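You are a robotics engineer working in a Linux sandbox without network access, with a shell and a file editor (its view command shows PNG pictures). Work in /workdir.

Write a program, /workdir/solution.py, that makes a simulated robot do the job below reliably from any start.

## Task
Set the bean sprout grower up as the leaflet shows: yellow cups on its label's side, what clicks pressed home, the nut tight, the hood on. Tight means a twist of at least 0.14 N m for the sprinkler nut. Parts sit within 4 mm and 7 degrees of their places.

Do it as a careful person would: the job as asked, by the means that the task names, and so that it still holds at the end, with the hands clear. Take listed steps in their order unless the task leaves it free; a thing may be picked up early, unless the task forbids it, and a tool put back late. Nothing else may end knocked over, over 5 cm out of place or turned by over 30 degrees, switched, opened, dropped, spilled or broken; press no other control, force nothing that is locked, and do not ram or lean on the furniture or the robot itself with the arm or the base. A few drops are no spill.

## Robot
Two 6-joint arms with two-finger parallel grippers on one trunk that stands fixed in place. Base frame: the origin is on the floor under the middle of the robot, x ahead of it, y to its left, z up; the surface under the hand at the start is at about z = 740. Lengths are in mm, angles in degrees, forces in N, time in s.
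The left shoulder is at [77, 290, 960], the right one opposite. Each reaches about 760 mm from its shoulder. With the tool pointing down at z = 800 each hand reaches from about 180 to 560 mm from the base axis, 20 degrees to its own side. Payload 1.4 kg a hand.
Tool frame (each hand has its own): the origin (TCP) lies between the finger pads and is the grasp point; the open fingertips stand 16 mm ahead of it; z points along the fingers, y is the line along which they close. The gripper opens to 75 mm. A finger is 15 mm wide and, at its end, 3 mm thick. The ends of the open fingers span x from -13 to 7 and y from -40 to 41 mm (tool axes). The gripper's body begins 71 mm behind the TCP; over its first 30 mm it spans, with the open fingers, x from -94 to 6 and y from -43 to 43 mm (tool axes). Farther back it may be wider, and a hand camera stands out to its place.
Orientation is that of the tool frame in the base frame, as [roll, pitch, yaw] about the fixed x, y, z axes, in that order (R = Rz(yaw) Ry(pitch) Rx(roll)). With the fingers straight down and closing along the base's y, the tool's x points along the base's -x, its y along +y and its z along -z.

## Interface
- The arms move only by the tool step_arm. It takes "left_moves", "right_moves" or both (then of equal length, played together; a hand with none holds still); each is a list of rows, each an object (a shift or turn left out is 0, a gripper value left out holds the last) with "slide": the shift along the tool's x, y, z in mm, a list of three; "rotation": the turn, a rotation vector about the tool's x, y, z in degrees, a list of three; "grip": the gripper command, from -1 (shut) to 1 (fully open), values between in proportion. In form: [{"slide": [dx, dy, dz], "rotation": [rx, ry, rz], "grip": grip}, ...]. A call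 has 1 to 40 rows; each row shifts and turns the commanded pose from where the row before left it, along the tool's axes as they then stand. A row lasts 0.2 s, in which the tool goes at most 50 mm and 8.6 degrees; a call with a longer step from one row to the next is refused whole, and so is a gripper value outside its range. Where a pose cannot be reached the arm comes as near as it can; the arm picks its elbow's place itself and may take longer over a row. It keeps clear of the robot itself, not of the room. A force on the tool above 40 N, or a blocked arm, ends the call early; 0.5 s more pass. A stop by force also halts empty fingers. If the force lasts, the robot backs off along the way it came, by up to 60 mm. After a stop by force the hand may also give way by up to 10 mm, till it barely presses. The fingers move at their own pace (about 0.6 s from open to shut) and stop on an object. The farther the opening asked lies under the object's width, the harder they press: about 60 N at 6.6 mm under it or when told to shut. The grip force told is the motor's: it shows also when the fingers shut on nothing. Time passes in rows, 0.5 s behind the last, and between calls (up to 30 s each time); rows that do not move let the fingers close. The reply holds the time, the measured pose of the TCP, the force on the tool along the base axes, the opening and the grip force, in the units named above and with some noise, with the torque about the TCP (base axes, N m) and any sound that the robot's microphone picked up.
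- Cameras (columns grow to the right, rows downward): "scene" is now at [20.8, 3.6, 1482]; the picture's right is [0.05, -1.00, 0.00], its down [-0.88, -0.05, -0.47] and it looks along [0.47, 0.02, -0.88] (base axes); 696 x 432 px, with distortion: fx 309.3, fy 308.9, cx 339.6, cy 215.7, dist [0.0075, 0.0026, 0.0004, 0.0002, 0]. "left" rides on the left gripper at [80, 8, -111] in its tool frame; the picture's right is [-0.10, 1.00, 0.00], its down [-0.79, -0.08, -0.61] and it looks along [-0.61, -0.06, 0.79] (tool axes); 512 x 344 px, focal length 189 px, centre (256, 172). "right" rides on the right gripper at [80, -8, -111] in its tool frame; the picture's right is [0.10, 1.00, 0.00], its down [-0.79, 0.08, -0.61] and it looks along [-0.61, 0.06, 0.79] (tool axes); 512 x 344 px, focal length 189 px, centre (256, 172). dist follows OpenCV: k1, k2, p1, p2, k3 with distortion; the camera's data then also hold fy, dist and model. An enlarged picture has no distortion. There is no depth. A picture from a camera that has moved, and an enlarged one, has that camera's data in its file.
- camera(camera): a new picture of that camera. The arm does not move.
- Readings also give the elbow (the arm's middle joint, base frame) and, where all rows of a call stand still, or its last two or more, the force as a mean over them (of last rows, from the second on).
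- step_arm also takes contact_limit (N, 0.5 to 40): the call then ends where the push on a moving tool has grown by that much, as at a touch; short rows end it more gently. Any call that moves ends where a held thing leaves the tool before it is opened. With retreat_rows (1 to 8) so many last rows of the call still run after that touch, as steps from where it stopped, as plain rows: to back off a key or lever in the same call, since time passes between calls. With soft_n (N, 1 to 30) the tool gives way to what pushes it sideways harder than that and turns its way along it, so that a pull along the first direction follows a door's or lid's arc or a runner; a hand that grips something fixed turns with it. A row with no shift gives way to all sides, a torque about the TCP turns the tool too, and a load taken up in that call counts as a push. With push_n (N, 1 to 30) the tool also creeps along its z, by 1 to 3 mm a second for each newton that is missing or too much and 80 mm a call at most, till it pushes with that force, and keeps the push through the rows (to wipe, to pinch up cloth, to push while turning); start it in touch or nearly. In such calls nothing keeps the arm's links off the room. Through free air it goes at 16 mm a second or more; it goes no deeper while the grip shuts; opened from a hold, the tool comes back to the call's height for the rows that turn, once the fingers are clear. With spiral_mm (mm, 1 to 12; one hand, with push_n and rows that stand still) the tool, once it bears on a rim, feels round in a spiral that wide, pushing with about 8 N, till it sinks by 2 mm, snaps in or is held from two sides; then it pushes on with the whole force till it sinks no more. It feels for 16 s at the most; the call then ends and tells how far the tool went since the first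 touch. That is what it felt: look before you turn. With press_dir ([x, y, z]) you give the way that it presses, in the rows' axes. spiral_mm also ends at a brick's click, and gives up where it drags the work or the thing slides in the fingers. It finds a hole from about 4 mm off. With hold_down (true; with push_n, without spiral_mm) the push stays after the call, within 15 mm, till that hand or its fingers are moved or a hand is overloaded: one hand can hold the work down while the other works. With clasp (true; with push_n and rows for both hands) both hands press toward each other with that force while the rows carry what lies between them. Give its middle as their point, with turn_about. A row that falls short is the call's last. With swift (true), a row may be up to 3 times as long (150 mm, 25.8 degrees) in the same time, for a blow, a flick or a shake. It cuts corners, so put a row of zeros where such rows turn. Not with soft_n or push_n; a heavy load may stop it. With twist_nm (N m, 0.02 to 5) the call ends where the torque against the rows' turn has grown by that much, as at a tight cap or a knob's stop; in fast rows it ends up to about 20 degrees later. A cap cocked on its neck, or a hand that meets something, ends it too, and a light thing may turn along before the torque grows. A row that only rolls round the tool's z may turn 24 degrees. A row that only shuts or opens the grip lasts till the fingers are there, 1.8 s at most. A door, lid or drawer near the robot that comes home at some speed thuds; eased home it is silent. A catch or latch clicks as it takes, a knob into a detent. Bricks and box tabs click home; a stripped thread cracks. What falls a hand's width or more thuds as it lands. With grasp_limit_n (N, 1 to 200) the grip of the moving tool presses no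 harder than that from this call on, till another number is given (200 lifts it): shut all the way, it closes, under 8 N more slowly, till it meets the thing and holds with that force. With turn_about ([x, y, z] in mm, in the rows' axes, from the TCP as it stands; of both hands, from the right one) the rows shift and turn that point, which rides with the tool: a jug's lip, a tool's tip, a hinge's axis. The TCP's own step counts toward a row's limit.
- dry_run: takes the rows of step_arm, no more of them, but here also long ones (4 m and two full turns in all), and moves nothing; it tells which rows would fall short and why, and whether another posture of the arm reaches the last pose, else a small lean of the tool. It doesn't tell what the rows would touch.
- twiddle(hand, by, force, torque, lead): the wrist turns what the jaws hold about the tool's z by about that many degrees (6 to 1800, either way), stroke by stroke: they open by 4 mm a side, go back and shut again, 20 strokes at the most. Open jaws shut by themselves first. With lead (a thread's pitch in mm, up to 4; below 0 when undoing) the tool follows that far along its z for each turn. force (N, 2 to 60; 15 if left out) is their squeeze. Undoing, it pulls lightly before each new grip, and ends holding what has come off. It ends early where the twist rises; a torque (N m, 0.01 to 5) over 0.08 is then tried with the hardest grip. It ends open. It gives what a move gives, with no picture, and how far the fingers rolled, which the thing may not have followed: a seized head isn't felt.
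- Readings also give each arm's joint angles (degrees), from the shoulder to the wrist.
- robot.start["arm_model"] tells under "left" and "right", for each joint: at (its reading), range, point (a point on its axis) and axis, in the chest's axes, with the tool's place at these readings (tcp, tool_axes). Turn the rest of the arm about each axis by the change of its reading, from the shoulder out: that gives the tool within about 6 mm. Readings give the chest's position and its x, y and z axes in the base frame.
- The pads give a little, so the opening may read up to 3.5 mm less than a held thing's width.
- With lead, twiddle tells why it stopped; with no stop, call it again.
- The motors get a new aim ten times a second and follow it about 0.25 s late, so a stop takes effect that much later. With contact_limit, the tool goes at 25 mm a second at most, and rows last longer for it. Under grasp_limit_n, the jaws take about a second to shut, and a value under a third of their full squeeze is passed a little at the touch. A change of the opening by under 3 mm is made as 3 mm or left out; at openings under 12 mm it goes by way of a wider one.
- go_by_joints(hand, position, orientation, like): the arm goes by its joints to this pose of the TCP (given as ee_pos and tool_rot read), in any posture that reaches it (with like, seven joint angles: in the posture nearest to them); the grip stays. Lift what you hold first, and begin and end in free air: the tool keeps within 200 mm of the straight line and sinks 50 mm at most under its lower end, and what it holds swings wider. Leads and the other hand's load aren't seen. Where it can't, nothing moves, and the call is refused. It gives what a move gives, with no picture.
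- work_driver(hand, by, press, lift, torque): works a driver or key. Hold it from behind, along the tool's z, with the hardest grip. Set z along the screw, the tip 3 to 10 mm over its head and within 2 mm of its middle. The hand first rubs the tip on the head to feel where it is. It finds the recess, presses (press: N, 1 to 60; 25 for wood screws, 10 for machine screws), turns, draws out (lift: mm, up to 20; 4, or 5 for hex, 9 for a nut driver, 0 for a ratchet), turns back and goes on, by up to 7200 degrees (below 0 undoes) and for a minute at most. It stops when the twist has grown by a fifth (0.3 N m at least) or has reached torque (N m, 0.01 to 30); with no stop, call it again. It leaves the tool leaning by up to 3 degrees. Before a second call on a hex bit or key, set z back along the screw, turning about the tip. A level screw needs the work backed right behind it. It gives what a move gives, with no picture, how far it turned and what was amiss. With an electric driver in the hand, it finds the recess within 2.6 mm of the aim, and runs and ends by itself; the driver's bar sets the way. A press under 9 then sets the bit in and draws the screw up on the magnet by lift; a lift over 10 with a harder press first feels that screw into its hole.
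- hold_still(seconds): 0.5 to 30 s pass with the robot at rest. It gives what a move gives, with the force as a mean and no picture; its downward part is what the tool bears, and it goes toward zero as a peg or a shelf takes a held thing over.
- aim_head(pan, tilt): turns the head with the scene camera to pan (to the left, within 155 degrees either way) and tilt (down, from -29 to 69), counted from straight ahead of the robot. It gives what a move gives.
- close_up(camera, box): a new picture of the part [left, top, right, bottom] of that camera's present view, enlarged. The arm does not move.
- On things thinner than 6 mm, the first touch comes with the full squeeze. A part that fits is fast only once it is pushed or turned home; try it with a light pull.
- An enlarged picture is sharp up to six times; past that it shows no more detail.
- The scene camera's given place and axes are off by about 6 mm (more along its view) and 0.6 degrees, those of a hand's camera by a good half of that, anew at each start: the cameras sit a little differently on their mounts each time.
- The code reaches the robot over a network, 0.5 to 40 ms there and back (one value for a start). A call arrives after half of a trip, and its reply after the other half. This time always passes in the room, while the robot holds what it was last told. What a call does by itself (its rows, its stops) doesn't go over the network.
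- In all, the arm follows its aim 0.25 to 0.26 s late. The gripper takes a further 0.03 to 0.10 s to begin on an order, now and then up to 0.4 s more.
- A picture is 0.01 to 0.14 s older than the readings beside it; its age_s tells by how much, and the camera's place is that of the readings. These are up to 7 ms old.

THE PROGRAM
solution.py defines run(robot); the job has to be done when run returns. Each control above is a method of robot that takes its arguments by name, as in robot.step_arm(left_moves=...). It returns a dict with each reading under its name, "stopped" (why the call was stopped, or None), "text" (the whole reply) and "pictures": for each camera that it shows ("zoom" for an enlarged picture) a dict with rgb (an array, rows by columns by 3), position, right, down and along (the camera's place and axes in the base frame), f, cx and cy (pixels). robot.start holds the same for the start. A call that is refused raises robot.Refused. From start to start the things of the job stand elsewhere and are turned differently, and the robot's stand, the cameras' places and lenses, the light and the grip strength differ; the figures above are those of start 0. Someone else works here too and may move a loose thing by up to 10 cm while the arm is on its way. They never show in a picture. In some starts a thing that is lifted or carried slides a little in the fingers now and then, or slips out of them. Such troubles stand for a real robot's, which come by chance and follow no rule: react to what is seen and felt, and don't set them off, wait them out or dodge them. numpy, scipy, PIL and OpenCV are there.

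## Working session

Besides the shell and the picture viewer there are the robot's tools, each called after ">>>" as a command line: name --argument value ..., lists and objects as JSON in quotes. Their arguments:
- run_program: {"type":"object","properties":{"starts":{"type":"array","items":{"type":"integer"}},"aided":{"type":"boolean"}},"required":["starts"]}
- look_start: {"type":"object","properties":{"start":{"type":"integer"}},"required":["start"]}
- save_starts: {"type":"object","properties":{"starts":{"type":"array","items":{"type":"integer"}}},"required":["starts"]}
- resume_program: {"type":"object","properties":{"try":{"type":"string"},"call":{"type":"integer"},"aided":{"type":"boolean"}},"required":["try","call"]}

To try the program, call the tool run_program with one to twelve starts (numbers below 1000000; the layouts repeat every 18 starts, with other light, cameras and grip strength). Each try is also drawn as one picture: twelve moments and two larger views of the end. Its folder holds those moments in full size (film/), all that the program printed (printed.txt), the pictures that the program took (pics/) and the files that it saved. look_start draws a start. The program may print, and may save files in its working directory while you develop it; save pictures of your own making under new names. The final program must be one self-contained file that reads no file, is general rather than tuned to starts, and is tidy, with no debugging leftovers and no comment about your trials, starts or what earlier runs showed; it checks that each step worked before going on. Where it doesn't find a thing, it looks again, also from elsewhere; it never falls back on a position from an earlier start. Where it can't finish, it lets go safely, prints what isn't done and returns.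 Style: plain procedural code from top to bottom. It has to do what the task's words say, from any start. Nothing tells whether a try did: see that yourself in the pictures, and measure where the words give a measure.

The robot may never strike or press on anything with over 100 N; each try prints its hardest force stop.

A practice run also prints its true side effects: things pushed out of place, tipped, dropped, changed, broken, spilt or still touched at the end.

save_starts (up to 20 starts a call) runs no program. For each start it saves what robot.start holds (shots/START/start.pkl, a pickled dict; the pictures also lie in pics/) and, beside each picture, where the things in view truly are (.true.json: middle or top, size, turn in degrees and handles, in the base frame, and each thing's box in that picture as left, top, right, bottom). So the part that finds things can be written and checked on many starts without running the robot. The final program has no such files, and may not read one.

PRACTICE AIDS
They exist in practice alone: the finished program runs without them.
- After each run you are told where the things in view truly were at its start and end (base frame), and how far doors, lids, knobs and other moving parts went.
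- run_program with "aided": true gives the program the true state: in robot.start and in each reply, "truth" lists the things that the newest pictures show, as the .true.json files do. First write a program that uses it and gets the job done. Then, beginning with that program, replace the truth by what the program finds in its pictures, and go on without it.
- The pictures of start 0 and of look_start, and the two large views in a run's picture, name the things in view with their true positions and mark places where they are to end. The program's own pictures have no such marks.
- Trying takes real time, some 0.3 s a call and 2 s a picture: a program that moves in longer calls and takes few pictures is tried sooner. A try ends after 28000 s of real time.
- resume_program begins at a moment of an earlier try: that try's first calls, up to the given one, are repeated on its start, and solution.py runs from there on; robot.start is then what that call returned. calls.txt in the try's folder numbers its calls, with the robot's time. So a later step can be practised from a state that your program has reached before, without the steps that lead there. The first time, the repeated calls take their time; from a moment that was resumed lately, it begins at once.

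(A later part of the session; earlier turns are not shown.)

View /workdir/runs/065_start215/film.png

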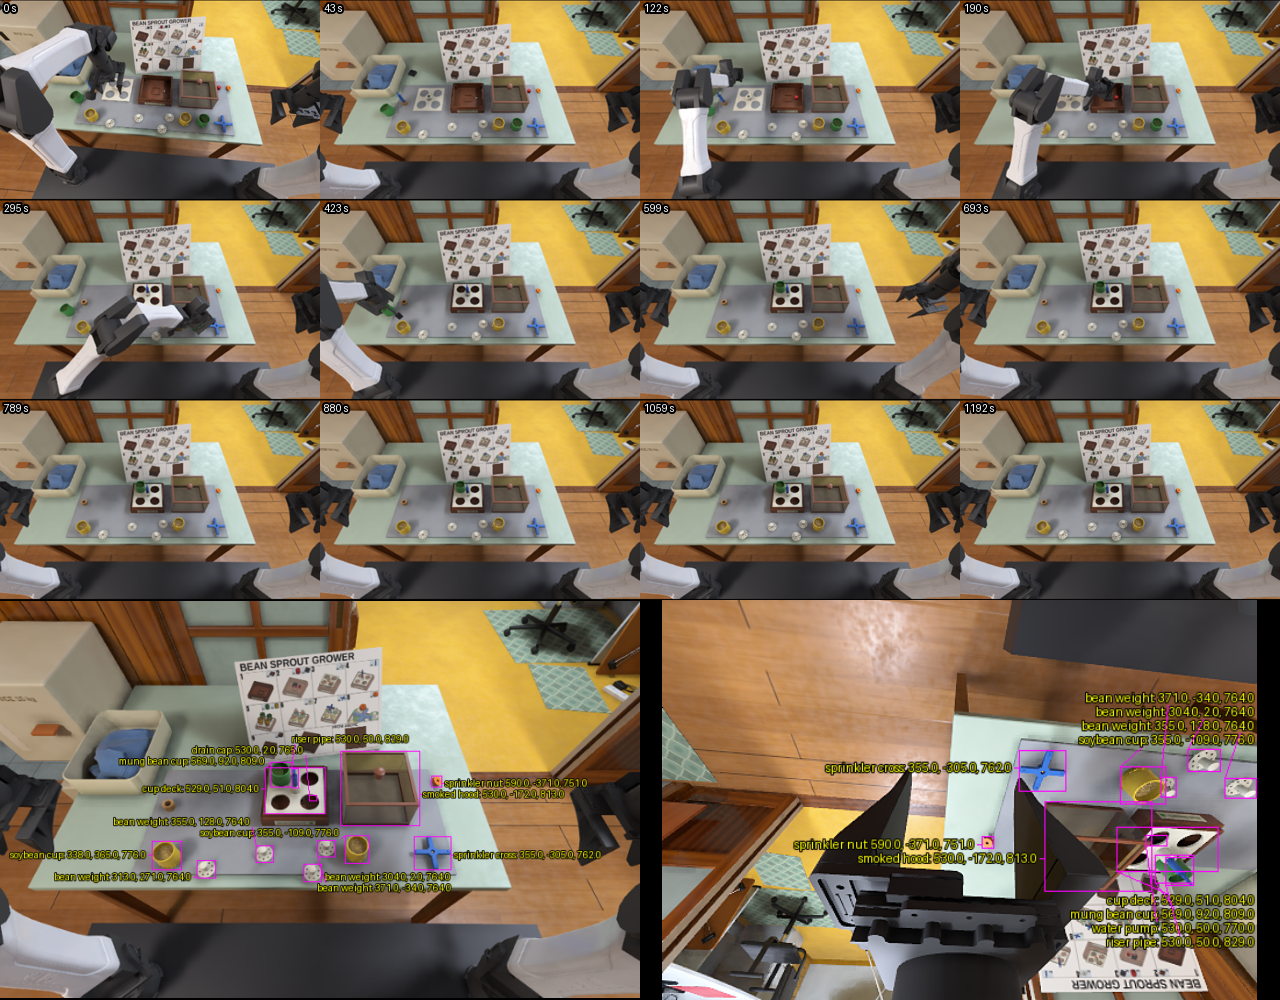

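View /workdir/runs/065_start194/film.png

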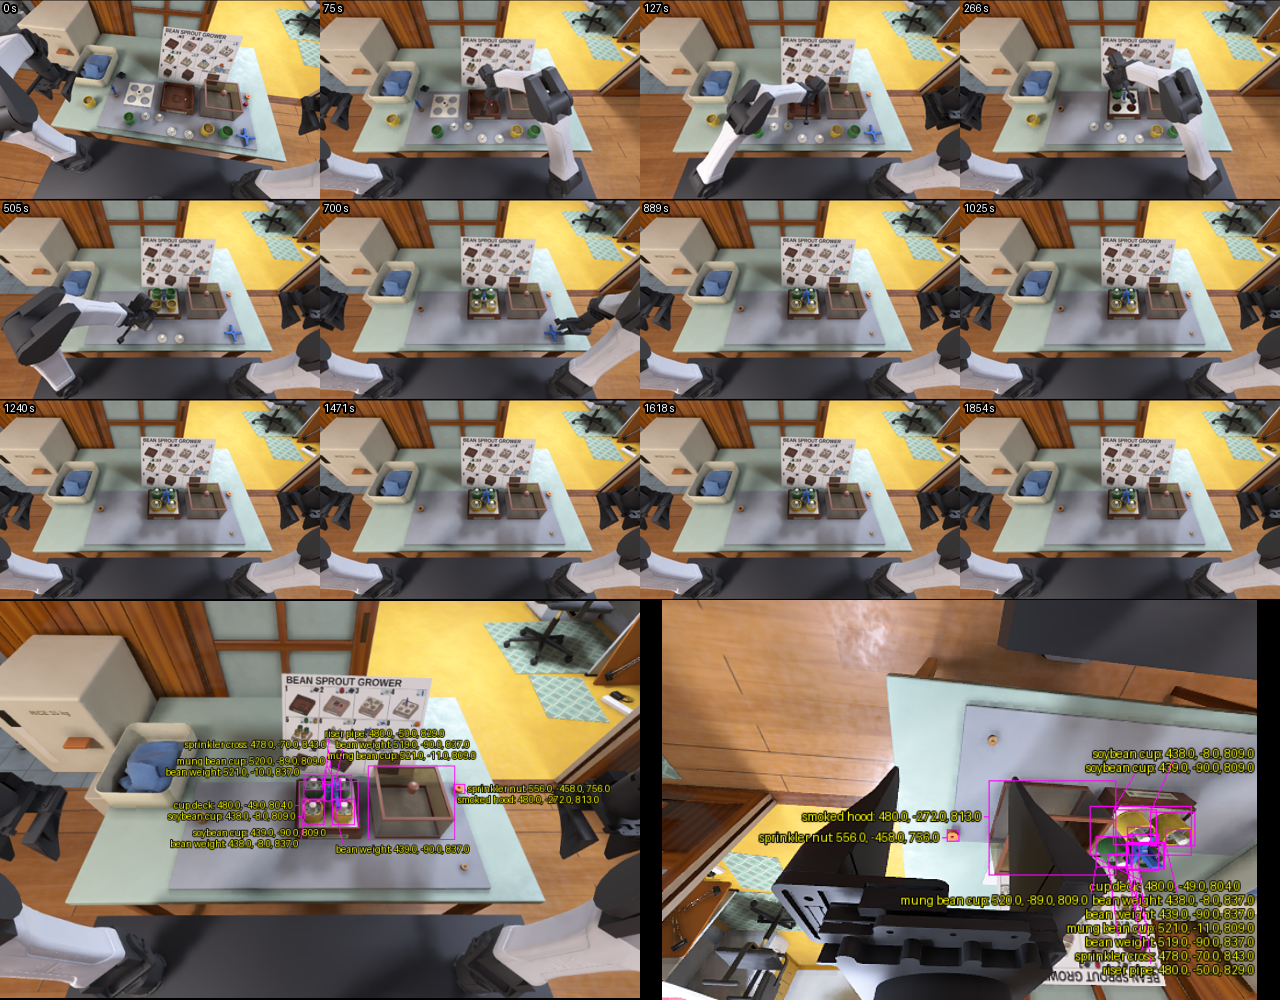

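```bash
cd /workdir; cmp solution.py final_v10.py && echo same; wc -l src/*.py; grep -n "^def " src/7_job.py src/6_*.py; cat runs/065_start194/printed.txt | head -40
```

```text
same
   127 src/1_kin.py
   249 src/2_vis.py
   127 src/3_parts.py
   304 src/4_arm.py
   145 src/5_look.py
   392 src/6_survey.py
   839 src/7_job.py
  2183 total
src/7_job.py:11:def grip_pose(kind, yaw, lean, raised=0):
src/7_job.py:20:def awkwardness(arm, poses, lift, width, things, screening=(), elbow=0):
src/7_job.py:42:def choose_grip(arm, thing, seat, rise):
src/7_job.py:68:def grasp(arm, thing, grip):
src/7_job.py:114:def take(arm, thing, grip):
src/7_job.py:124:def let_go(arm):
src/7_job.py:132:def put_down(arm, T):
src/7_job.py:140:def free_spots(thing):
src/7_job.py:153:def choose_move(arm, thing):
src/7_job.py:192:def far_edge(thing, out):
src/7_job.py:199:def choose_draw(arm, thing, out, most):
src/7_job.py:220:def draw_nearer(thing):
src/7_job.py:250:def restage(things):
src/7_job.py:264:def landing(arm, tip, height):
src/7_job.py:273:def line_up(arm, mouth, play, tries=12):
src/7_job.py:292:def poise(arm, seat, height, drop):
src/7_job.py:300:def lower(arm, height):
src/7_job.py:307:def height_over(arm, seat):
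src/7_job.py:311:def look_at_work(arm, base):
src/7_job.py:334:def press_home(arm, most):
src/7_job.py:343:def shift_to(arm, seat):
src/7_job.py:351:def centre_up(arm, base, place):
src/7_job.py:363:def insert(arm, base, place):
src/7_job.py:410:def seated(view, kind, seat, blockers, reach=6):
src/7_job.py:424:def cocked(view, seat, blockers):
src/7_job.py:435:def share_out(loose, seats):
src/7_job.py:444:def fit(name, places):
src/7_job.py:481:def choose_stroke():
src/7_job.py:499:def look_at_nut(arm):
src/7_job.py:519:def grip_nut(arm, lean, first, squeeze):
src/7_job.py:530:def swung(arm, lean, yaw):
src/7_job.py:535:def swing(arm, lean, end, rate, above, **how):
src/7_job.py:543:def reseat(arm, lean, first):
src/7_job.py:559:def stroke(arm, lean, first, last, most, squeeze, rate, **how):
src/7_job.py:572:def tighten():
src/7_job.py:614:def grower_view(blockers):
src/7_job.py:625:def see_hood(arm):
src/7_job.py:646:def misfit(thing, seat):
src/7_job.py:653:def cover(arm, seat):
src/7_job.py:694:def get_bearings(arm):
src/7_job.py:710:def clear_hands():
src/7_job.py:731:def take_stock(step, done, mishaps):
src/7_job.py:760:def off_its_place(view, weight):
src/7_job.py:771:def true_up():
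src/7_job.py:785:def advance(step, done):
src/7_job.py:804:def run(robot):
src/6_survey.py:15:def add(name, pose):
src/6_survey.py:22:def named(name):
src/6_survey.py:26:def forget(thing):
src/6_survey.py:30:def half_height(kind):
src/6_survey.py:34:def centre(thing):
src/6_survey.py:38:def tilt(T):
src/6_survey.py:42:def levelled(T, z):
src/6_survey.py:46:def lattice(xs, ys, zs):
src/6_survey.py:50:def sample(view, image, points):
src/6_survey.py:58:def in_sight(eye, points, things):
src/6_survey.py:65:def grey_of(view):
src/6_survey.py:74:def painted(view, colour):
src/6_survey.py:80:def silhouette(view, faces):
src/6_survey.py:87:def halves(board):
src/6_survey.py:91:def find_body(view):
src/6_survey.py:103:def find_board(view):
src/6_survey.py:131:def sweep(view, shape, height, turns, count=3):
src/6_survey.py:149:def patches(view, name):
src/6_survey.py:171:def resting(kind, T, eye):
src/6_survey.py:186:def standing_out(view, name, shape, T, blockers):
src/6_survey.py:201:def identify(view, name, middle, reach, blockers, yaws=None):
src/6_survey.py:246:def look_for(name, views, look, least):
src/6_survey.py:262:def scene_look(points, margin):
src/6_survey.py:267:def find_tank(view, depths, doubt):
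src/6_survey.py:283:def follow_tank(view):
src/6_survey.py:302:def missing():
src/6_survey.py:306:def find_furniture(view):
src/6_survey.py:318:def look_around(pan):
src/6_survey.py:339:def survey(names, least):
src/6_survey.py:359:def search(name, least):
near left cup: the left arm was stopped: stopped in row 5 (left hand): the held thing left the tool; the commanded pose is now the measured one
cross: the cross does not sit right
cross: no cross is found
cross: no cross is found
cross: no cross is found
cross: no cross is found
cross: no cross is found
cross: no cross is found
cross: no cross is found
cross: no cross is found
cross: no cross is found
cross: no cross is found
cross: no cross is found
cross: no cross is found
cross: no cross is found
cross: no cross is found
cross: no cross is found
Not done: cross, nut, hood
```

```bash
cd /workdir; cat src/7_job.py
```

```text
# ---------------------------------------------------------------- choosing a grip

LEANS = np.arange(-35, 56, 5)
LIGHT = 6           # N: a squeeze that gives way before the riser does
SPARE = 14          # how much wider than a part the fingers open
BENT = 34           # degrees: with a straighter elbow the arm is too unsteady to grip
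HOOD_RISE = 128     # how high over its seat the hood is carried, to clear the nut


def grip_pose(kind, yaw, lean, raised=0):
    """The tool's pose in the part's frame, with the lowest corner of the fingertips at the part's tip height."""
    part, lean = PARTS[kind], np.asarray(lean, float)
    c, s = np.cos(np.radians(lean)), np.sin(np.radians(lean))
    height = part['tips'] + raised + np.max([(z - 9) * c + x * s for x, z in ((4.2, 16), (6, 11), (-7, 16), (-22, -4))], 0)
    at = np.stack([part['out'] + 0 * height, 0 * height, height], -1)
    return frame(R=turn(2, yaw)) @ tool_pose(at, 0, lean) @ frame(-PADS)


def awkwardness(arm, poses, lift, width, things, screening=(), elbow=0):
    """How ill each tool pose suits, with the way back along the fingers and a lift (inf: it cannot be done).

    The screening things should not stand between the camera and the pads. Poses that were tried in vain suit less."""
    ways = [poses, poses @ frame([0, 0, -40]), shifted(poses, lift * UP)]
    q, room = joints(arm, np.array(ways))
    q, room = q[0], room.min(0)
    cost = 0.3 * np.maximum(16 - room, 0) ** 2 + 80 * np.maximum(2 - room, 0) + (q[..., 4] / 14) ** 2 + (q[..., 5] / 35) ** 2
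    for T in arm['tried']:
        cost += 50 * np.exp(-np.square((poses - T) / [0.5, 0.5, 0.5, 60]).sum((-1, -2)))
    able = (room > -3) & (q[..., 2] > elbow)
    cost = np.where(able, cost + np.maximum(-SIDE[arm['hand']] * q[..., 0] - 45, 0) ** 2 / 20, np.inf)
    if able.any():
        gap = np.min([clearance(arm, T[able], hand_balls(arm['hand'], width), things) for T in ways], 0)
        lines_of_sight = np.concatenate([np.linspace([*PADS, 20], [80, 0, z, 0], 12) for z in (-111, -151)])
        upright = [t for t in screening if t['kind'] not in ('table', 'board')]
        sight_gap = gaps(poses[able], lines_of_sight, named('robot') + upright)
        trouble = (np.maximum(12 - gap, 0) ** 2).sum(1) + (np.clip(-sight_gap, 0, 20) ** 2).sum(1)
        cost[able] += np.where((gap.min(1) > 0.3) & (sight_gap[:, 0] > -10), trouble, np.inf)
    return cost


def choose_grip(arm, thing, seat, rise):
    """The best grip for taking a thing to its seat: its cost, the grip, and the seat turned to suit the arm."""
    part = PARTS[thing['kind']]
    yaws = np.arange(0, 360, 6 if part['facets'] == 36 else 5)
    off_its_peg = thing['kind'] == 'cross' and thing['pose'][2, 3] < BOARD + 4
    grips = grip_pose(thing['kind'], yaws, LEANS[:, None], 2.5 * off_its_peg)
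    others, width = in_the_way(arm, thing), part['width'] + SPARE
    taking = awkwardness(arm, thing['pose'] @ grips, part['free'] + 8, width, others + [thing], others, BENT + 6)
    taking[:, yaws % part['facets'] != 0] = np.inf
    putting = awkwardness(arm, seat @ grips, rise, width, others + [dict(thing, pose=seat)])
    # rather than lean far for the sake of taking the part, move it nearer first
    taking[LEANS > max(45, LEANS[(putting < putting.min() + 150).any(1).argmax()] + 5)] = np.inf
    same = (yaws[:, None] - yaws) % part['repeat'] == 0
    cost = np.where(same, taking[:, :, None] + putting[:, None], np.inf) + (((LEANS - 22) / 5) ** 2)[:, None, None]
    lean, at_take, at_put = np.unravel_index(cost.argmin(), cost.shape)
    if thing['kind'] != 'weight' and np.isfinite(cost.min()): note('grip', arm['hand'], thing['name'], 'lean', LEANS[lean], 'yaw', yaws[at_take], yaws[at_put], 'cost %.0f %.0f %.0f' % (cost.min(), taking[lean, at_take], putting[lean, at_put]))  #D
    return cost.min(), grips[lean, at_take], yaws[at_put] - yaws[at_take]


# ---------------------------------------------------------------- taking and fitting a part

# Where to aim a part that does not go in: along the camera's view, where it judges least well, and across it
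RETRIES = [(0, 0), (0, 0), (-1.2, 0), (1.2, 0), (0, 1.2), (0, -1.2), (-2.4, 0), (2.4, 0)]
SEEN_OFF = np.array([1.4, 0, 0])        # from the robot's side, a part in the tank shows so much farther off than it is


def grasp(arm, thing, grip):
    """Grip a part. Gives False where it is not as expected, so that a new plan is needed."""
    part, shape = PARTS[thing['kind']], SHAPES[thing['kind']]
    width, slant = min(part['width'] + SPARE, 75), 1 if tilt(thing['pose']) < 1 else 4
    park_others(arm)
    travel(arm, thing['pose'] @ grip @ frame([0, 0, -40]), width)
    doubt = [3, 3, 4 if thing['kind'] == 'cross' or slant > 1 else 1.5, slant, slant, 2]
    T = sight(arm, hand_view(arm, outline(thing), 22), shape, thing['pose'], doubt, screens(arm, thing), 0.42, 35)
    arm['tried'].append(thing['pose'] @ grip)
    if T is None:       # it may have been moved, or stand on something
        view = hand_view(arm, outline(thing), 50)
        thing['pose'] = sight(arm, view, shape, thing['pose'], [14, 14, 14, 4, 4, 14], screens(arm, thing), 0.6, 12)
        if thing['pose'] is None:
            forget(thing)
            raise Trouble('the %s is not where it was seen' % thing['name'])
        return False
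    thing['pose'] = T
    q, room = joints(arm, T @ grip)
    if q[2] < BENT or room < -4 or clearance(arm, (T @ grip)[None], hand_balls(arm['hand'], width), [])[0, -1] < -2:
        return False
    for back in (6, 0, 0, 0):
        settle(arm, T @ grip @ frame([0, 0, -back]), 4 if back else 1.5)
        view = hand_view(arm, outline(thing), 6)
        T, score, _ = locate(view, shape, [T], 5, [1.5, 1.5, 1.5, 0.5, 0.5, 0.7], screens(arm, thing), 1)
        show('near', view, [(shape, T)], screens(arm, thing), score, (inv(thing['pose']) @ T)[:3, 3], apply(inv(T @ grip) @ tool(arm), PADS) - PADS, back)  #D
        if score < 0.3:
            raise Trouble('the %s is not between the fingers' % thing['name'])
        thing['pose'], miss = T, np.abs(apply(inv(T @ grip) @ tool(arm), PADS) - PADS).max()
        if back == 0 and miss < 2.2:
            break
    if miss > 4.5:      # closing now would only push it away
        straight(arm, tool(arm) @ frame([0, 0, -40]))
        return False
    set_fingers(arm, 0, part['squeeze'])
    note('width', arm['width'])  #D
    if not part['width'] - 8 < arm['width'] < part['width'] + 2.5:
        set_fingers(arm, width)
        raise Trouble('the fingers did not close on the %s' % thing['name'])
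    seen = inv(tool(arm)) @ thing['pose']
    pads = apply(seen, grip[:3, 3] + 9 * grip[:3, 2])
    square_on = rotmat(np.degrees(np.cross(seen[:3, :3] @ grip[:3, 1] if part['facets'] > 5 else
                                           unit(np.array([0, 1, 0]) - seen[:3, 2] * seen[1, 2]), [0, 1, 0])))
    arm['held'], arm['grip'], arm['taken'] = thing, inv(frame(pads * [1, 0, 1], square_on) @ frame(-pads) @ seen), tool(arm)
    return True


def take(arm, thing, grip):
    """Grip a part, lift it and see how it sits in the fingers. Gives False where a new plan is needed."""
    if not grasp(arm, thing, grip):
        return False
    way = thing['pose'][:3, 2] if tilt(thing['pose']) < 8 else UP
    straight(arm, shifted(tool(arm), (PARTS[thing['kind']]['free'] + 8) * way), 8)
    check_load(arm)
    return True


def let_go(arm):
    thing = arm['held']
    thing['pose'] = tool(arm) @ inv(arm['grip'])
    arm['held'] = None
    set_fingers(arm, min(PARTS[thing['kind']]['width'] + SPARE, 75))
    straight(arm, tool(arm) @ frame([0, 0, -40]))


def put_down(arm, T):
    """Lower the tool to a pose at which what it holds stands on something, and let go."""
    travel(arm, shifted(T, (PARTS[arm['held']['kind']]['free'] + 12) * UP))
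    straight(arm, shifted(T, -5 * UP), 5, free=False)
    press(arm, 0)
    let_go(arm)


def free_spots(thing):
    """Places on the board or the table with room for a part and the fingers."""
    view, board, radius = SCENE['lens'], THINGS['board'], np.linalg.norm(part_balls(thing['kind'])[:, :2], axis=1).max()
    spots = lattice(range(240, 640, 30), range(-600, 601, 30), BOARD)
    inside = ([170, 410] - np.abs(apply(inv(board['pose']), spots)[:, :2])).min(1)
    spots[inside < 0, 2] = TABLE
    others = [t for t in THINGS.values() if t is not thing and t['kind'] not in ('table', 'board')]
    room = gaps(frame(spots + 8 * UP), np.zeros((1, 4)), others).min(1)
    plain = sample(view, painted(view, 'ground'), spots[:, None] + ring(radius + 20, 0, 16))[0].mean(1) > 0.85
    good = plain & (np.abs(inside) > radius + 12) & (room > radius + 20)
    return spots[good], np.maximum(radius + 50 - room[good], 0) + np.maximum(radius + 35 - np.abs(inside[good]), 0)


def choose_move(arm, thing):
    """The best way to stand a part up within easy reach, or else to lay it down on the way there: cost, grip, tool pose."""
    part, (spots, cramped) = PARTS[thing['kind']], free_spots(thing)
    out = (spots - shoulder(arm['hand']))[:, :2]
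    cramped = cramped + (np.maximum(np.abs(np.linalg.norm(out, axis=1) - 330) - 50, 0) / 10) ** 2
    cramped = cramped + np.linalg.norm(spots - centre(thing), axis=1) / 20 + np.maximum(290 - spots[:, 0], 0) / 3
    near = np.argsort(cramped)[:36]
    yaws, width = np.arange(0, 360, part['facets']), min(part['width'] + SPARE, 75)
    leans = np.union1d(np.arange(-180, 180, 5), np.arange(45, 60, 2.5))     # far out, a little more lean gives much reach
    slants = {s: s * s / 10 for s in ((0,) if thing['kind'] == 'riser' else (-20, -10, 0, 10, 20))}
    if tilt(thing['pose']) > 45:
        detour = 300 if tilt(thing['pose']) < 135 else 100
        slants.update({side * s: detour + (s - 90) ** 2 / 10 for s in (80, 90, 100, 110) for side in (1, -1)})
    headings = np.degrees(np.arctan2(out[near, 1], out[near, 0])) + np.array([-40, 0, 40])[:, None]
    others, balls, best = in_the_way(arm, thing), part_balls(thing['kind']), (np.inf, None, None)
    for depth in (9, 12):
        grips = frame(R=turn(2, yaws)) @ tool_pose([part['out'], 0, part['waist']], 0, leans[:, None]) @ frame([0, 0, -depth])
        poses, take_cost = thing['pose'] @ grips, np.full(grips.shape[:2], np.inf)
        sensible = (poses[..., 2, 2] < -0.5) & (np.abs(poses[..., 2, 1]) < 0.4)
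        take_cost[sensible] = awkwardness(arm, poses[sensible], part['free'] + 8, width, others + [thing], others, BENT + 1)
        for lean, costs, row in zip(leans, take_cost + 5 * (depth - 9), grips):
            for slant, penalty in slants.items():
                lean_down = (lean - slant + 180) % 360 - 180
                if costs.min() + penalty < best[0] and -45 <= lean_down <= 60 and len(near):
                    held = tool_pose([0, 0, 0], 0, lean_down) @ inv(row[costs.argmin()])
                    offset = apply(held, [0, 0, half_height(thing['kind'])])
                    offset[2] = apply(held, balls[:, :3])[:, 2].min() - 2
                    downs = frame(spots[near], turn(2, headings)) @ tool_pose(-offset, 0, lean_down)
                    cost = costs.min() + penalty + cramped[near] + awkwardness(arm, downs, 25, width, others)
                    if abs(slant) > 45:     # the grip that will stand it up has to be possible there, too
                        next_grip = tool_pose([0, 0, part['width'] / 2 + 3], 0, -30 if slant > 0 else 40) @ frame([0, 0, -12])
                        cost += awkwardness(arm, frame(spots[near], turn(2, headings)) @ next_grip, 25, width, others)
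                    if cost.min() < best[0]:
                        best = cost.min(), row[costs.argmin()], downs.reshape(-1, 4, 4)[cost.argmin()]
                        DEV['move'] = (lean, slant, lean_down, depth, costs.min())  #D
    note('move', arm['hand'], thing['name'], '%.0f' % best[0], DEV.pop('move', None), None if best[2] is None else best[2][:3, 3])  #D
    return best


def far_edge(thing, out):
    """The edge of a part's top that lies farthest in a level direction."""
    points = outline(thing)
    top = points[points[:, 2] > points[:, 2].max() - 3]
    return top.mean(0) + out * (((top - top.mean(0)) @ out).max() + 3) + 2 * UP


def choose_draw(arm, thing, out, most):
    """The best way to slide a part back by up to most mm: its cost, the tool's pose on the far edge, and how far.

    With its camera rolled to the side the hand can lean farther, and so reaches farther, than it can for a grip.
    It has to stay clear of everything even if the fingers slip off."""
    shorts, leans, rolls = lattice((0, 6, 12, 18), range(40, 71, 5), (-110, -100, -90, 90, 100, 110)).T
    holds = tool_pose([0, 0, 0], np.degrees(np.arctan2(out[1], out[0])), leans) @ frame(R=turn(2, rolls)) @ frame([0, 0, -16])
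    touches, others = shifted(holds, far_edge(thing, out) - np.outer(shorts, out)), in_the_way(arm, thing)
    loose, free = [t for t in others if t['kind'] != 'table'], [np.ones(len(holds), bool)]
    for pull in np.arange(15, most + 1, 15):
        part_gap = gaps(shifted(thing['pose'], 3 * UP - (pull + 12) * out)[None], part_balls(thing['kind']), others).min()
        hand_gaps = gaps(shifted(touches, -pull * out - 20 * UP), hand_balls(arm['hand'], 0), loose).min(1)
        free.append(free[-1] & (part_gap > 1) & (hand_gaps > 3))
    pulls = 15 * np.sum(free, 0) - 15
    cost = np.where(pulls > 0, 40 * shorts + leans - 2 * pulls, np.inf)
    cost += sum(awkwardness(arm, T, 20, 0, others) for T in (touches, shifted(touches, -np.outer(pulls, out))))
    k = cost.argmin()
    note('draw', arm['hand'], 'pull', pulls[k], 'short lean roll', shorts[k], leans[k], rolls[k], 'cost %.0f' % cost[k], joints(arm, touches[k]))  #D
    return cost[k], holds[k], pulls[k]


def draw_nearer(thing):
    """Slide a far part toward the nearer shoulder, with the shut fingers pressing on its top. Gives False if it cannot."""
    arm = min(ARMS.values(), key=lambda arm: np.linalg.norm(centre(thing) - shoulder(arm['hand'])))
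    away = (centre(thing) - shoulder(arm['hand'])) * [1, 1, 0]
    out = unit(away)
    cost, hold, pull = choose_draw(arm, thing, out, min(np.linalg.norm(away) - 590, 75))
    if not np.isfinite(cost):
        return False
    park_others(arm)
    travel(arm, shifted(hold, far_edge(thing, out) + 25 * UP - 50 * out), 0)
    view = hand_view(arm, outline(thing), 30)
    T = sight(arm, view, SHAPES[thing['kind']], thing['pose'], [8, 8, 2, 2, 2, 3], screens(arm, thing), 0.42, 35)
    if T is not None:
        thing['pose'] = T
        touch = shifted(hold, far_edge(thing, out))
        touch = shifted(touch, 2 * min(joints(arm, touch)[1] + 3, 0) * out)
        note('touch', touch[:3, 3], joints(arm, touch))  #D
        straight(arm, shifted(touch, 15 * UP), 4, free=False)
        note('over', apply(tool(arm), [0, 0, 16]) - far_edge(thing, out), arm['q'])  #D
        straight(arm, touch, 3, free=False, push=1.5)
        note('on', apply(tool(arm), [0, 0, 16]) - far_edge(thing, out), arm['q'])  #D
< truncated lines 241-512 >
... and the cross are not seen on the riser')
    for thing in fitted():
        thing['pose'] = shifted(thing['pose'], shift)
    nut['pose'], cross['pose'] = (frame(T[:3, 3], turn(2, heading(T))) for T in (N, C))
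    return N[2, 3] - C[2, 3] - 10


def grip_nut(arm, lean, first, squeeze):
    """Grip the nut by the flats nearest to the first heading. Gives the heading of the grip."""
    nut = THINGS['nut']['pose']
    yaw = first - (first - heading(nut)) % 36
    settle(arm, frame(nut[:3, 3] + 1.2 * UP) @ grip_pose('nut', yaw, lean))
    set_fingers(arm, 0, squeeze)
    if not 23 < arm['width'] < 32:
        raise Trouble('the fingers did not close on the nut')
    return yaw


def swung(arm, lean, yaw):
    """How far the hand has turned about the nut from a heading."""
    return heading(tool(arm) @ inv(grip_pose('nut', yaw, lean)))


def swing(arm, lean, end, rate, above, **how):
    """Turn the hand about the nut to a heading, by rate degrees a row."""
    left = swung(arm, lean, end)
    yaws = end + np.linspace(left, 0, 2 + int(abs(left) / rate))[1:]
    poses = frame(THINGS['nut']['pose'][:3, 3] + above * UP) @ grip_pose('nut', yaws, lean + 0 * yaws)
    return glide(arm, joints(arm, poses)[0], **how)


def reseat(arm, lean, first):
    """Press the riser, which has come out of the pump, home by the nut. Where it does not click, lift it a little first."""
    for lift in (0, 4, 0, 6, 0):
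        look_at_nut(arm)
        if not popped():
            return
        grip_nut(arm, lean, first, 15)
        if lift:
            straight(arm, shifted(tool(arm), lift * UP), 3, free=False)
        else:
            press_home(arm, 25)
        set_fingers(arm, NUT_OPEN)
    if popped():
        raise Trouble('the riser has come out of the pump')


def stroke(arm, lean, first, last, most, squeeze, rate, **how):
    """Turn the nut on, with a light push that keeps it in the thread. Gives how far, and why that was stopped."""
    yaw, stop = grip_nut(arm, lean, first, squeeze), ''
    if not popped():
        stop = swing(arm, lean, max(last, yaw - most), rate, 1.2, rest=0, free=False, push=2, pressing=True, **how)
    turned = -swung(arm, lean, yaw)
    note('stroke %.0f by %.0f squeeze %.1f w %.1f' % (yaw, turned, squeeze, arm['width']), stop[:70].split(': ')[-1], DEV['reply'][arm['hand'] + '_moment'][2])  #D
    press(arm, 0)
    set_fingers(arm, NUT_OPEN)
    swing(arm, lean, first - 18, 7, 3)
    return turned, stop


def tighten():
    """Run the nut down, twist it tight, and turn it on slowly with the riser until the cross is square with the tank.

    A firm grip can lever the riser out of the pump, so it is kept for the twist."""
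    arm, lean, first, last = choose_stroke()
    note('strokes', arm['hand'], lean, first, first - last)  #D
    park_others(arm)
    start = grip_pose('nut', first - 18, lean)
    travel(arm, frame(THINGS['nut']['pose'][:3, 3]) @ start @ frame([0, 0, -40]), NUT_OPEN)
    sight_grower(arm, outline(THINGS['tank']))
    straight(arm, frame(THINGS['nut']['pose'][:3, 3] + 4 * UP) @ start)
    thread, sunk, squeeze, twists = None, 0, LIGHT, 0
    for _ in range(70):
        if popped():
            reseat(arm, lean, first)
            twists = min(twists, 1)
        if squeeze > LIGHT:
            sight_grower(arm, outline(THINGS['tank']), 0)
        gap = look_at_nut(arm)
        thread = gap if thread is None else (2 * thread + gap) / 3
        skew = (heading(THINGS['cross']['pose']) - heading(THINGS['tank']['pose']) + 3.5) % 90 - 3.5
        truth_nut(thread, gap, skew)  #D
        if twists >= 2 and skew < 3.5:
            return straight(arm, tool(arm) @ frame([0, 0, -40]))
        if twists >= 2:
            stroke(arm, lean, first, last, 0.95 * skew, 14, 1.2)
        elif squeeze > LIGHT or thread < 0.15 or sunk > 11:
            squeeze = max(squeeze, 20)
            stop = stroke(arm, lean, first, last, 100, squeeze, 5, twist_nm=TWIST)[1]
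            if 'torque' in stop and gap < 2:
                twists += 1
            else:
                squeeze = min(squeeze + 2, 36)
        else:
            turned, stop = stroke(arm, lean, first, last, 180, LIGHT, 7)
            onward = PITCH * (turned + 90 * bool(stop)) / 360      # the nut slips from a light grip once it bears
            thread, sunk = thread - onward, sunk + onward
    raise Trouble('the nut does not get tight')


# ---------------------------------------------------------------- the hood

def grower_view(blockers):
    """A picture from the scene camera, with that camera's pose set by the grower."""
    tank = THINGS['tank']['pose']
    view = scene_view(apply(tank, np.vstack([oblong(92, 92, z) for z in (0, 190)])), 14)
    T, score, _ = locate(view, shape_of(fitted()), [tank], 14, [6, 6, 2, 0.2, 0.2, 1.5], blockers)
    show('scenetank', view, [(shape_of(fitted()), T)], blockers, score, (inv(tank) @ T)[:3, 3], rotvec((inv(tank) @ T)[:3, :3]))  #D
    if score < 0.25:
        raise Trouble('the grower is not seen')
    return dict(view, pose=tank @ inv(T) @ view['pose'])


def see_hood(arm):
    """Learn from the scene camera how the held hood stands over the tank; if it has swung in the fingers, seek it widely."""
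    hood, pads = arm['held'], tool(arm) @ frame(PADS)
    hood['pose'] = tool(arm) @ inv(arm['grip'])
    view = grower_view(np.concatenate([hand_faces(arm), faces_of([hood])]))
    if hood['pose'][2, 3] > BOARD + 100:
        view = dict(scene_view(outline(hood), 32), pose=view['pose'])
    blockers = np.concatenate([hand_faces(arm), faces_of(fitted())])
    for reach, spread, count in ((9, [1, 1.5, 1], 8), (20, [1.7, 9, 1.7], 80)):
        swings = np.vstack([np.zeros(3), np.random.default_rng(0).normal(size=(count, 3))]) * spread
        guesses = pads @ frame(R=rotmat(swings)) @ inv(pads) @ hood['pose']
        doubt = np.array([2, 2, 2, 1, 1, 1]) * reach / 6
        H, score, _ = locate(view, SHAPES['hood'], guesses, reach, doubt, blockers, 2 + count // 8)
        show('scenehood', view, [(SHAPES['hood'], H)], blockers, score, (inv(hood['pose']) @ H)[:3, 3], (inv(THINGS['tank']['pose']) @ H)[:3, 3], rotvec((inv(THINGS['tank']['pose']) @ H)[:3, :3]))  #D
        if score > 0.57:
            break
    if score < 0.45:
        raise Trouble('the hood is not seen over the tank')
    hood['pose'], arm['grip'] = H, inv(H) @ tool(arm)


def misfit(thing, seat):
    """How far the corners of a thing lie from where they would on the seat: sideways, and upward."""
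    corners = oblong(90, 90, 0)
    miss = apply(inv(seat) @ thing['pose'], corners) - corners
    return np.abs(miss[:, :2]).max(), miss[:, 2].max()


def cover(arm, seat):
    """Lower the hood over the grower, round the tank's lip and onto its shoulder."""
    hood, entry = arm['held'], PARTS['hood']['entry']
    arm['tried'].append(seat @ arm['grip'])
    travel(arm, seat @ frame([0, 0, HOOD_RISE]) @ arm['grip'], margin=30)
    see_hood(arm)
    straight(arm, seat @ frame([0, 0, HOOD_RISE - 15]) @ arm['grip'], 8)
    for skew in np.linspace(0.8, 1.6, 9):
        poise(arm, seat, entry, 11)
        see_hood(arm)
        if popped():
            raise Trouble('the hood has knocked the riser out')
        if abs(heading(inv(seat) @ hood['pose'])) > skew or misfit(hood, seat)[0] > 6:
            continue
        line_up(arm, apply(seat, [0, 0, entry]), PARTS['hood']['play'])
        lower(arm, seat[2, 3] + entry - 9)
        where(arm, seat, 'lowered')  #D
        if height_over(arm, seat) > entry - 4:
            continue
        straight(arm, seat @ frame([0, 0, -2]) @ arm['grip'], 4, free=False)
        where(arm, seat, 'down')  #D
        listen_anew()
        press_home(arm, 6)
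        see_hood(arm)
        note('misfit', misfit(hood, seat))  #D
        if max(misfit(hood, seat)) < 4:
            return
    raise Trouble('the hood does not go on')


# ---------------------------------------------------------------- the job

HOLES = {'far left': (40, 40), 'far right': (40, -40), 'near left': (-40, 40), 'near right': (-40, -40)}
# step: the part, the step whose part it sits on, and where (x runs from the label's side to the far side)
STEPS = {'drain cap': ('cap', 'tank', (0, -48, 6.5)), 'pump': ('pump', 'tank', (0, 0, 6.5)),
         'deck': ('deck', 'tank', (0, 0, 40)), 'riser': ('riser', 'deck', (0, 0, -14)),
         **{hole + ' cup': ('green cup' if x > 0 else 'yellow cup', 'deck', (x, y, -7.5)) for hole, (x, y) in HOLES.items()},
         **{hole + ' weight': ('weight', hole + ' cup', (0, 0, 41.5)) for hole in HOLES},
         'cross': ('cross', 'deck', (0, 0, 68)), 'nut': ('nut', 'cross', (0, 0, 18)), 'hood': ('hood', 'tank', (0, 0, 36))}


def get_bearings(arm):
    """Calibrate an arm and its camera on the fingers and the tank."""
    park_others(arm)
    find_mount(arm)
    middle = apply(THINGS['tank']['pose'], [0, 0, 150])
    out = middle[:2] - shoulder(arm['hand'])[:2]
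    poses = tool_pose(middle - 40 * np.r_[unit(out), 0], np.degrees(np.arctan2(out[1], out[0])), np.arange(15, 55, 3))
    travel(arm, poses[np.argmax(joints(arm, poses)[1] > 8)], margin=50)
    if arm['mount_score'] < 0.85:
        find_mount(arm)
    sight_grower(arm, outline(THINGS['tank']), 40)
    sight_grower(arm, outline(THINGS['tank']), 5)
    note('bias', arm['bias'])  #D
    arm['ready'] = True


def clear_hands():
    """Put back whatever is still held, and take both hands out of the way."""
    for arm in ARMS.values():
        order(arm, 'hold_still', seconds=0.5)
        if arm['astray']:
            relax(arm)
        thing = arm['held']
        if thing is not None and arm['width'] < PARTS[thing['kind']]['width'] - 9:
            arm['held'] = None
            forget(thing)
        elif thing is not None and (thing['fitted'] or thing['kind'] in CLICKING and clicked()):
            let_go(arm)
        elif thing is not None:
            straight(arm, shifted(tool(arm), 15 * UP), 6, free=False)
            put_down(arm, arm['taken'])
            SCENE['may be seated'] = False
        elif arm['shut']:
            set_fingers(arm, arm['width'] + SPARE)
        park(arm)


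def take_stock(step, done, mishaps):
    """Find the parts for a step afresh; the one in hand may have come to sit on its seat."""
    name, base, at = STEPS[step]
    kind, least = name.split()[-1], 0.52 - 0.01 * mishaps
    clear_hands()
    for thing in named(name):
        if not any(thing is other for other in done.values()):
            SCENE['may be seated'] |= thing['fitted']
            forget(thing)
    look_around((0, 6, -6)[mishaps % 3])
    if SCENE['may be seated'] and (kind not in CLICKING or clicked()):
        view, blockers = dict(grower_view(None), grey=SCENE['lens']['grey']), faces_of(fitted())
        seat = done[base]['pose'] @ frame(at)
        T = seated(view, kind, seat, blockers)
        if T is not None and (kind == 'hood' or standing_out(view, name, SHAPES[kind], T, blockers) > 0.15):
            add(name, T)['fitted'] = True
        elif kind == 'cross' and (T := cocked(view, seat, blockers)) is not None:
            add(name, T)
    if mishaps % 4 < 3 or 'tank' not in done:     # else a closer look with a hand's camera may show what is amiss
        survey([name] if 'tank' in done else KIT, least)
    done['tank'] = THINGS['tank']
    for arm in ARMS.values():
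        if not arm['ready']:
            get_bearings(arm)
    if name in missing():
        search(name, least)
    SCENE['may be seated'] &= name in missing()


def off_its_place(view, weight):
    """How far a weight stands from the middle of its place in the tank."""
    tank = THINGS['tank']['pose']
    seat = tank @ frame([*40 * np.sign((inv(tank) @ weight['pose'])[:2, 3]), 74])
    blockers = faces_of([t for t in fitted() if t is not weight])
    guesses = shifted(seat, lattice((0, -3, 3), (0, -3, 3), 0))
    T, score, _ = locate(view, SHAPES['weight'], guesses, 0, [2, 2, 0.02, 0.1, 0.1, 0.1], blockers, 9, 3)
    show('off', view, [(SHAPES['weight'], T)], blockers, score, seat[:2, 3], (T - seat)[:3, 3] - SEEN_OFF)  #D
    return ((T - seat)[:3, 3] - SEEN_OFF) * [1, 1, 0] * (score > 0.35)


def true_up():
    """The play of deck, cups and weights adds up: shift any weight that stands far from its place, and its cup with it."""
    for _ in range(4):
        park_others(None)
        view = grower_view(None)
        miss, weight = max(((off_its_place(view, t), t) for t in named('weight')), key=lambda pair: np.linalg.norm(pair[0]))
        if np.linalg.norm(miss) < 3:
            return
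        cost, grip, _, arm, _ = share_out([weight], [weight['pose']])
        if np.isfinite(cost) and grasp(arm, weight, grip):
            shift_to(arm, shifted(weight['pose'], -miss))
            let_go(arm)


def advance(step, done):
    """Go on with a step."""
    name = STEPS[step][0]
    places = [(done[base], frame(at)) for other, (part, base, at) in STEPS.items() if part == name and other not in done]
    sitting = [t for t in named(name) if t['fitted'] and not any(t is other for other in done.values())]
    thing = sitting[0] if sitting else fit(name, places)
    if thing is not None:
        if name == 'nut':
            checkpoint('nuton', done)  #D
            tighten()
        done[step], SCENE['may be seated'] = thing, False
        listen_anew()
        for arm in ARMS.values():
            arm['tried'].clear()
        checkpoint(step, done)  #D
        if name == 'weight' and len(places) == 1:
            true_up()


def run(robot):
    """Do the steps in their order, each tried up to sixteen times, and end with the hands clear."""
    begin_log(robot)  #D
    SCENE['robot'], SCENE['may be seated'], done, sure = robot, False, {}, False
    for hand in SIDE:
        ARMS[hand] = new_arm(robot, hand)
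    add('robot', frame())
    add('table', frame([500, 0, TABLE]))
    sure = resume(robot, done)  #D
    tries, mishaps = dict.fromkeys(STEPS, 0), dict.fromkeys(STEPS, 0)
    troubles = (Trouble, robot.Refused, ValueError, LookupError)
    while (left := [step for step in STEPS if step not in done]) and tries[left[0]] < 16:
        step = left[0]
        note('=====', step)  #D
        try:
            if not sure or STEPS[step][0] in missing():
                take_stock(step, done, mishaps[step])
                report(robot)  #D
            sure = True
            advance(step, done)
        except troubles as trouble:
            print('%s: %s' % (step, trouble))
            note('TROUBLE', trouble, '' if isinstance(trouble, Trouble) else __import__('traceback').format_exc())  #D
            sure, mishaps[step] = False, mishaps[step] + 1
        tries[step] += 1
        if popped() and 'hood' not in done:
            done.pop('nut', None)       # that step presses the riser home again
    if left:
        print('Not done:', ', '.join(left))
    for _ in range(3):
        try:
            return clear_hands()
        except troubles as trouble:
            print('Clearing the hands:', trouble)
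```

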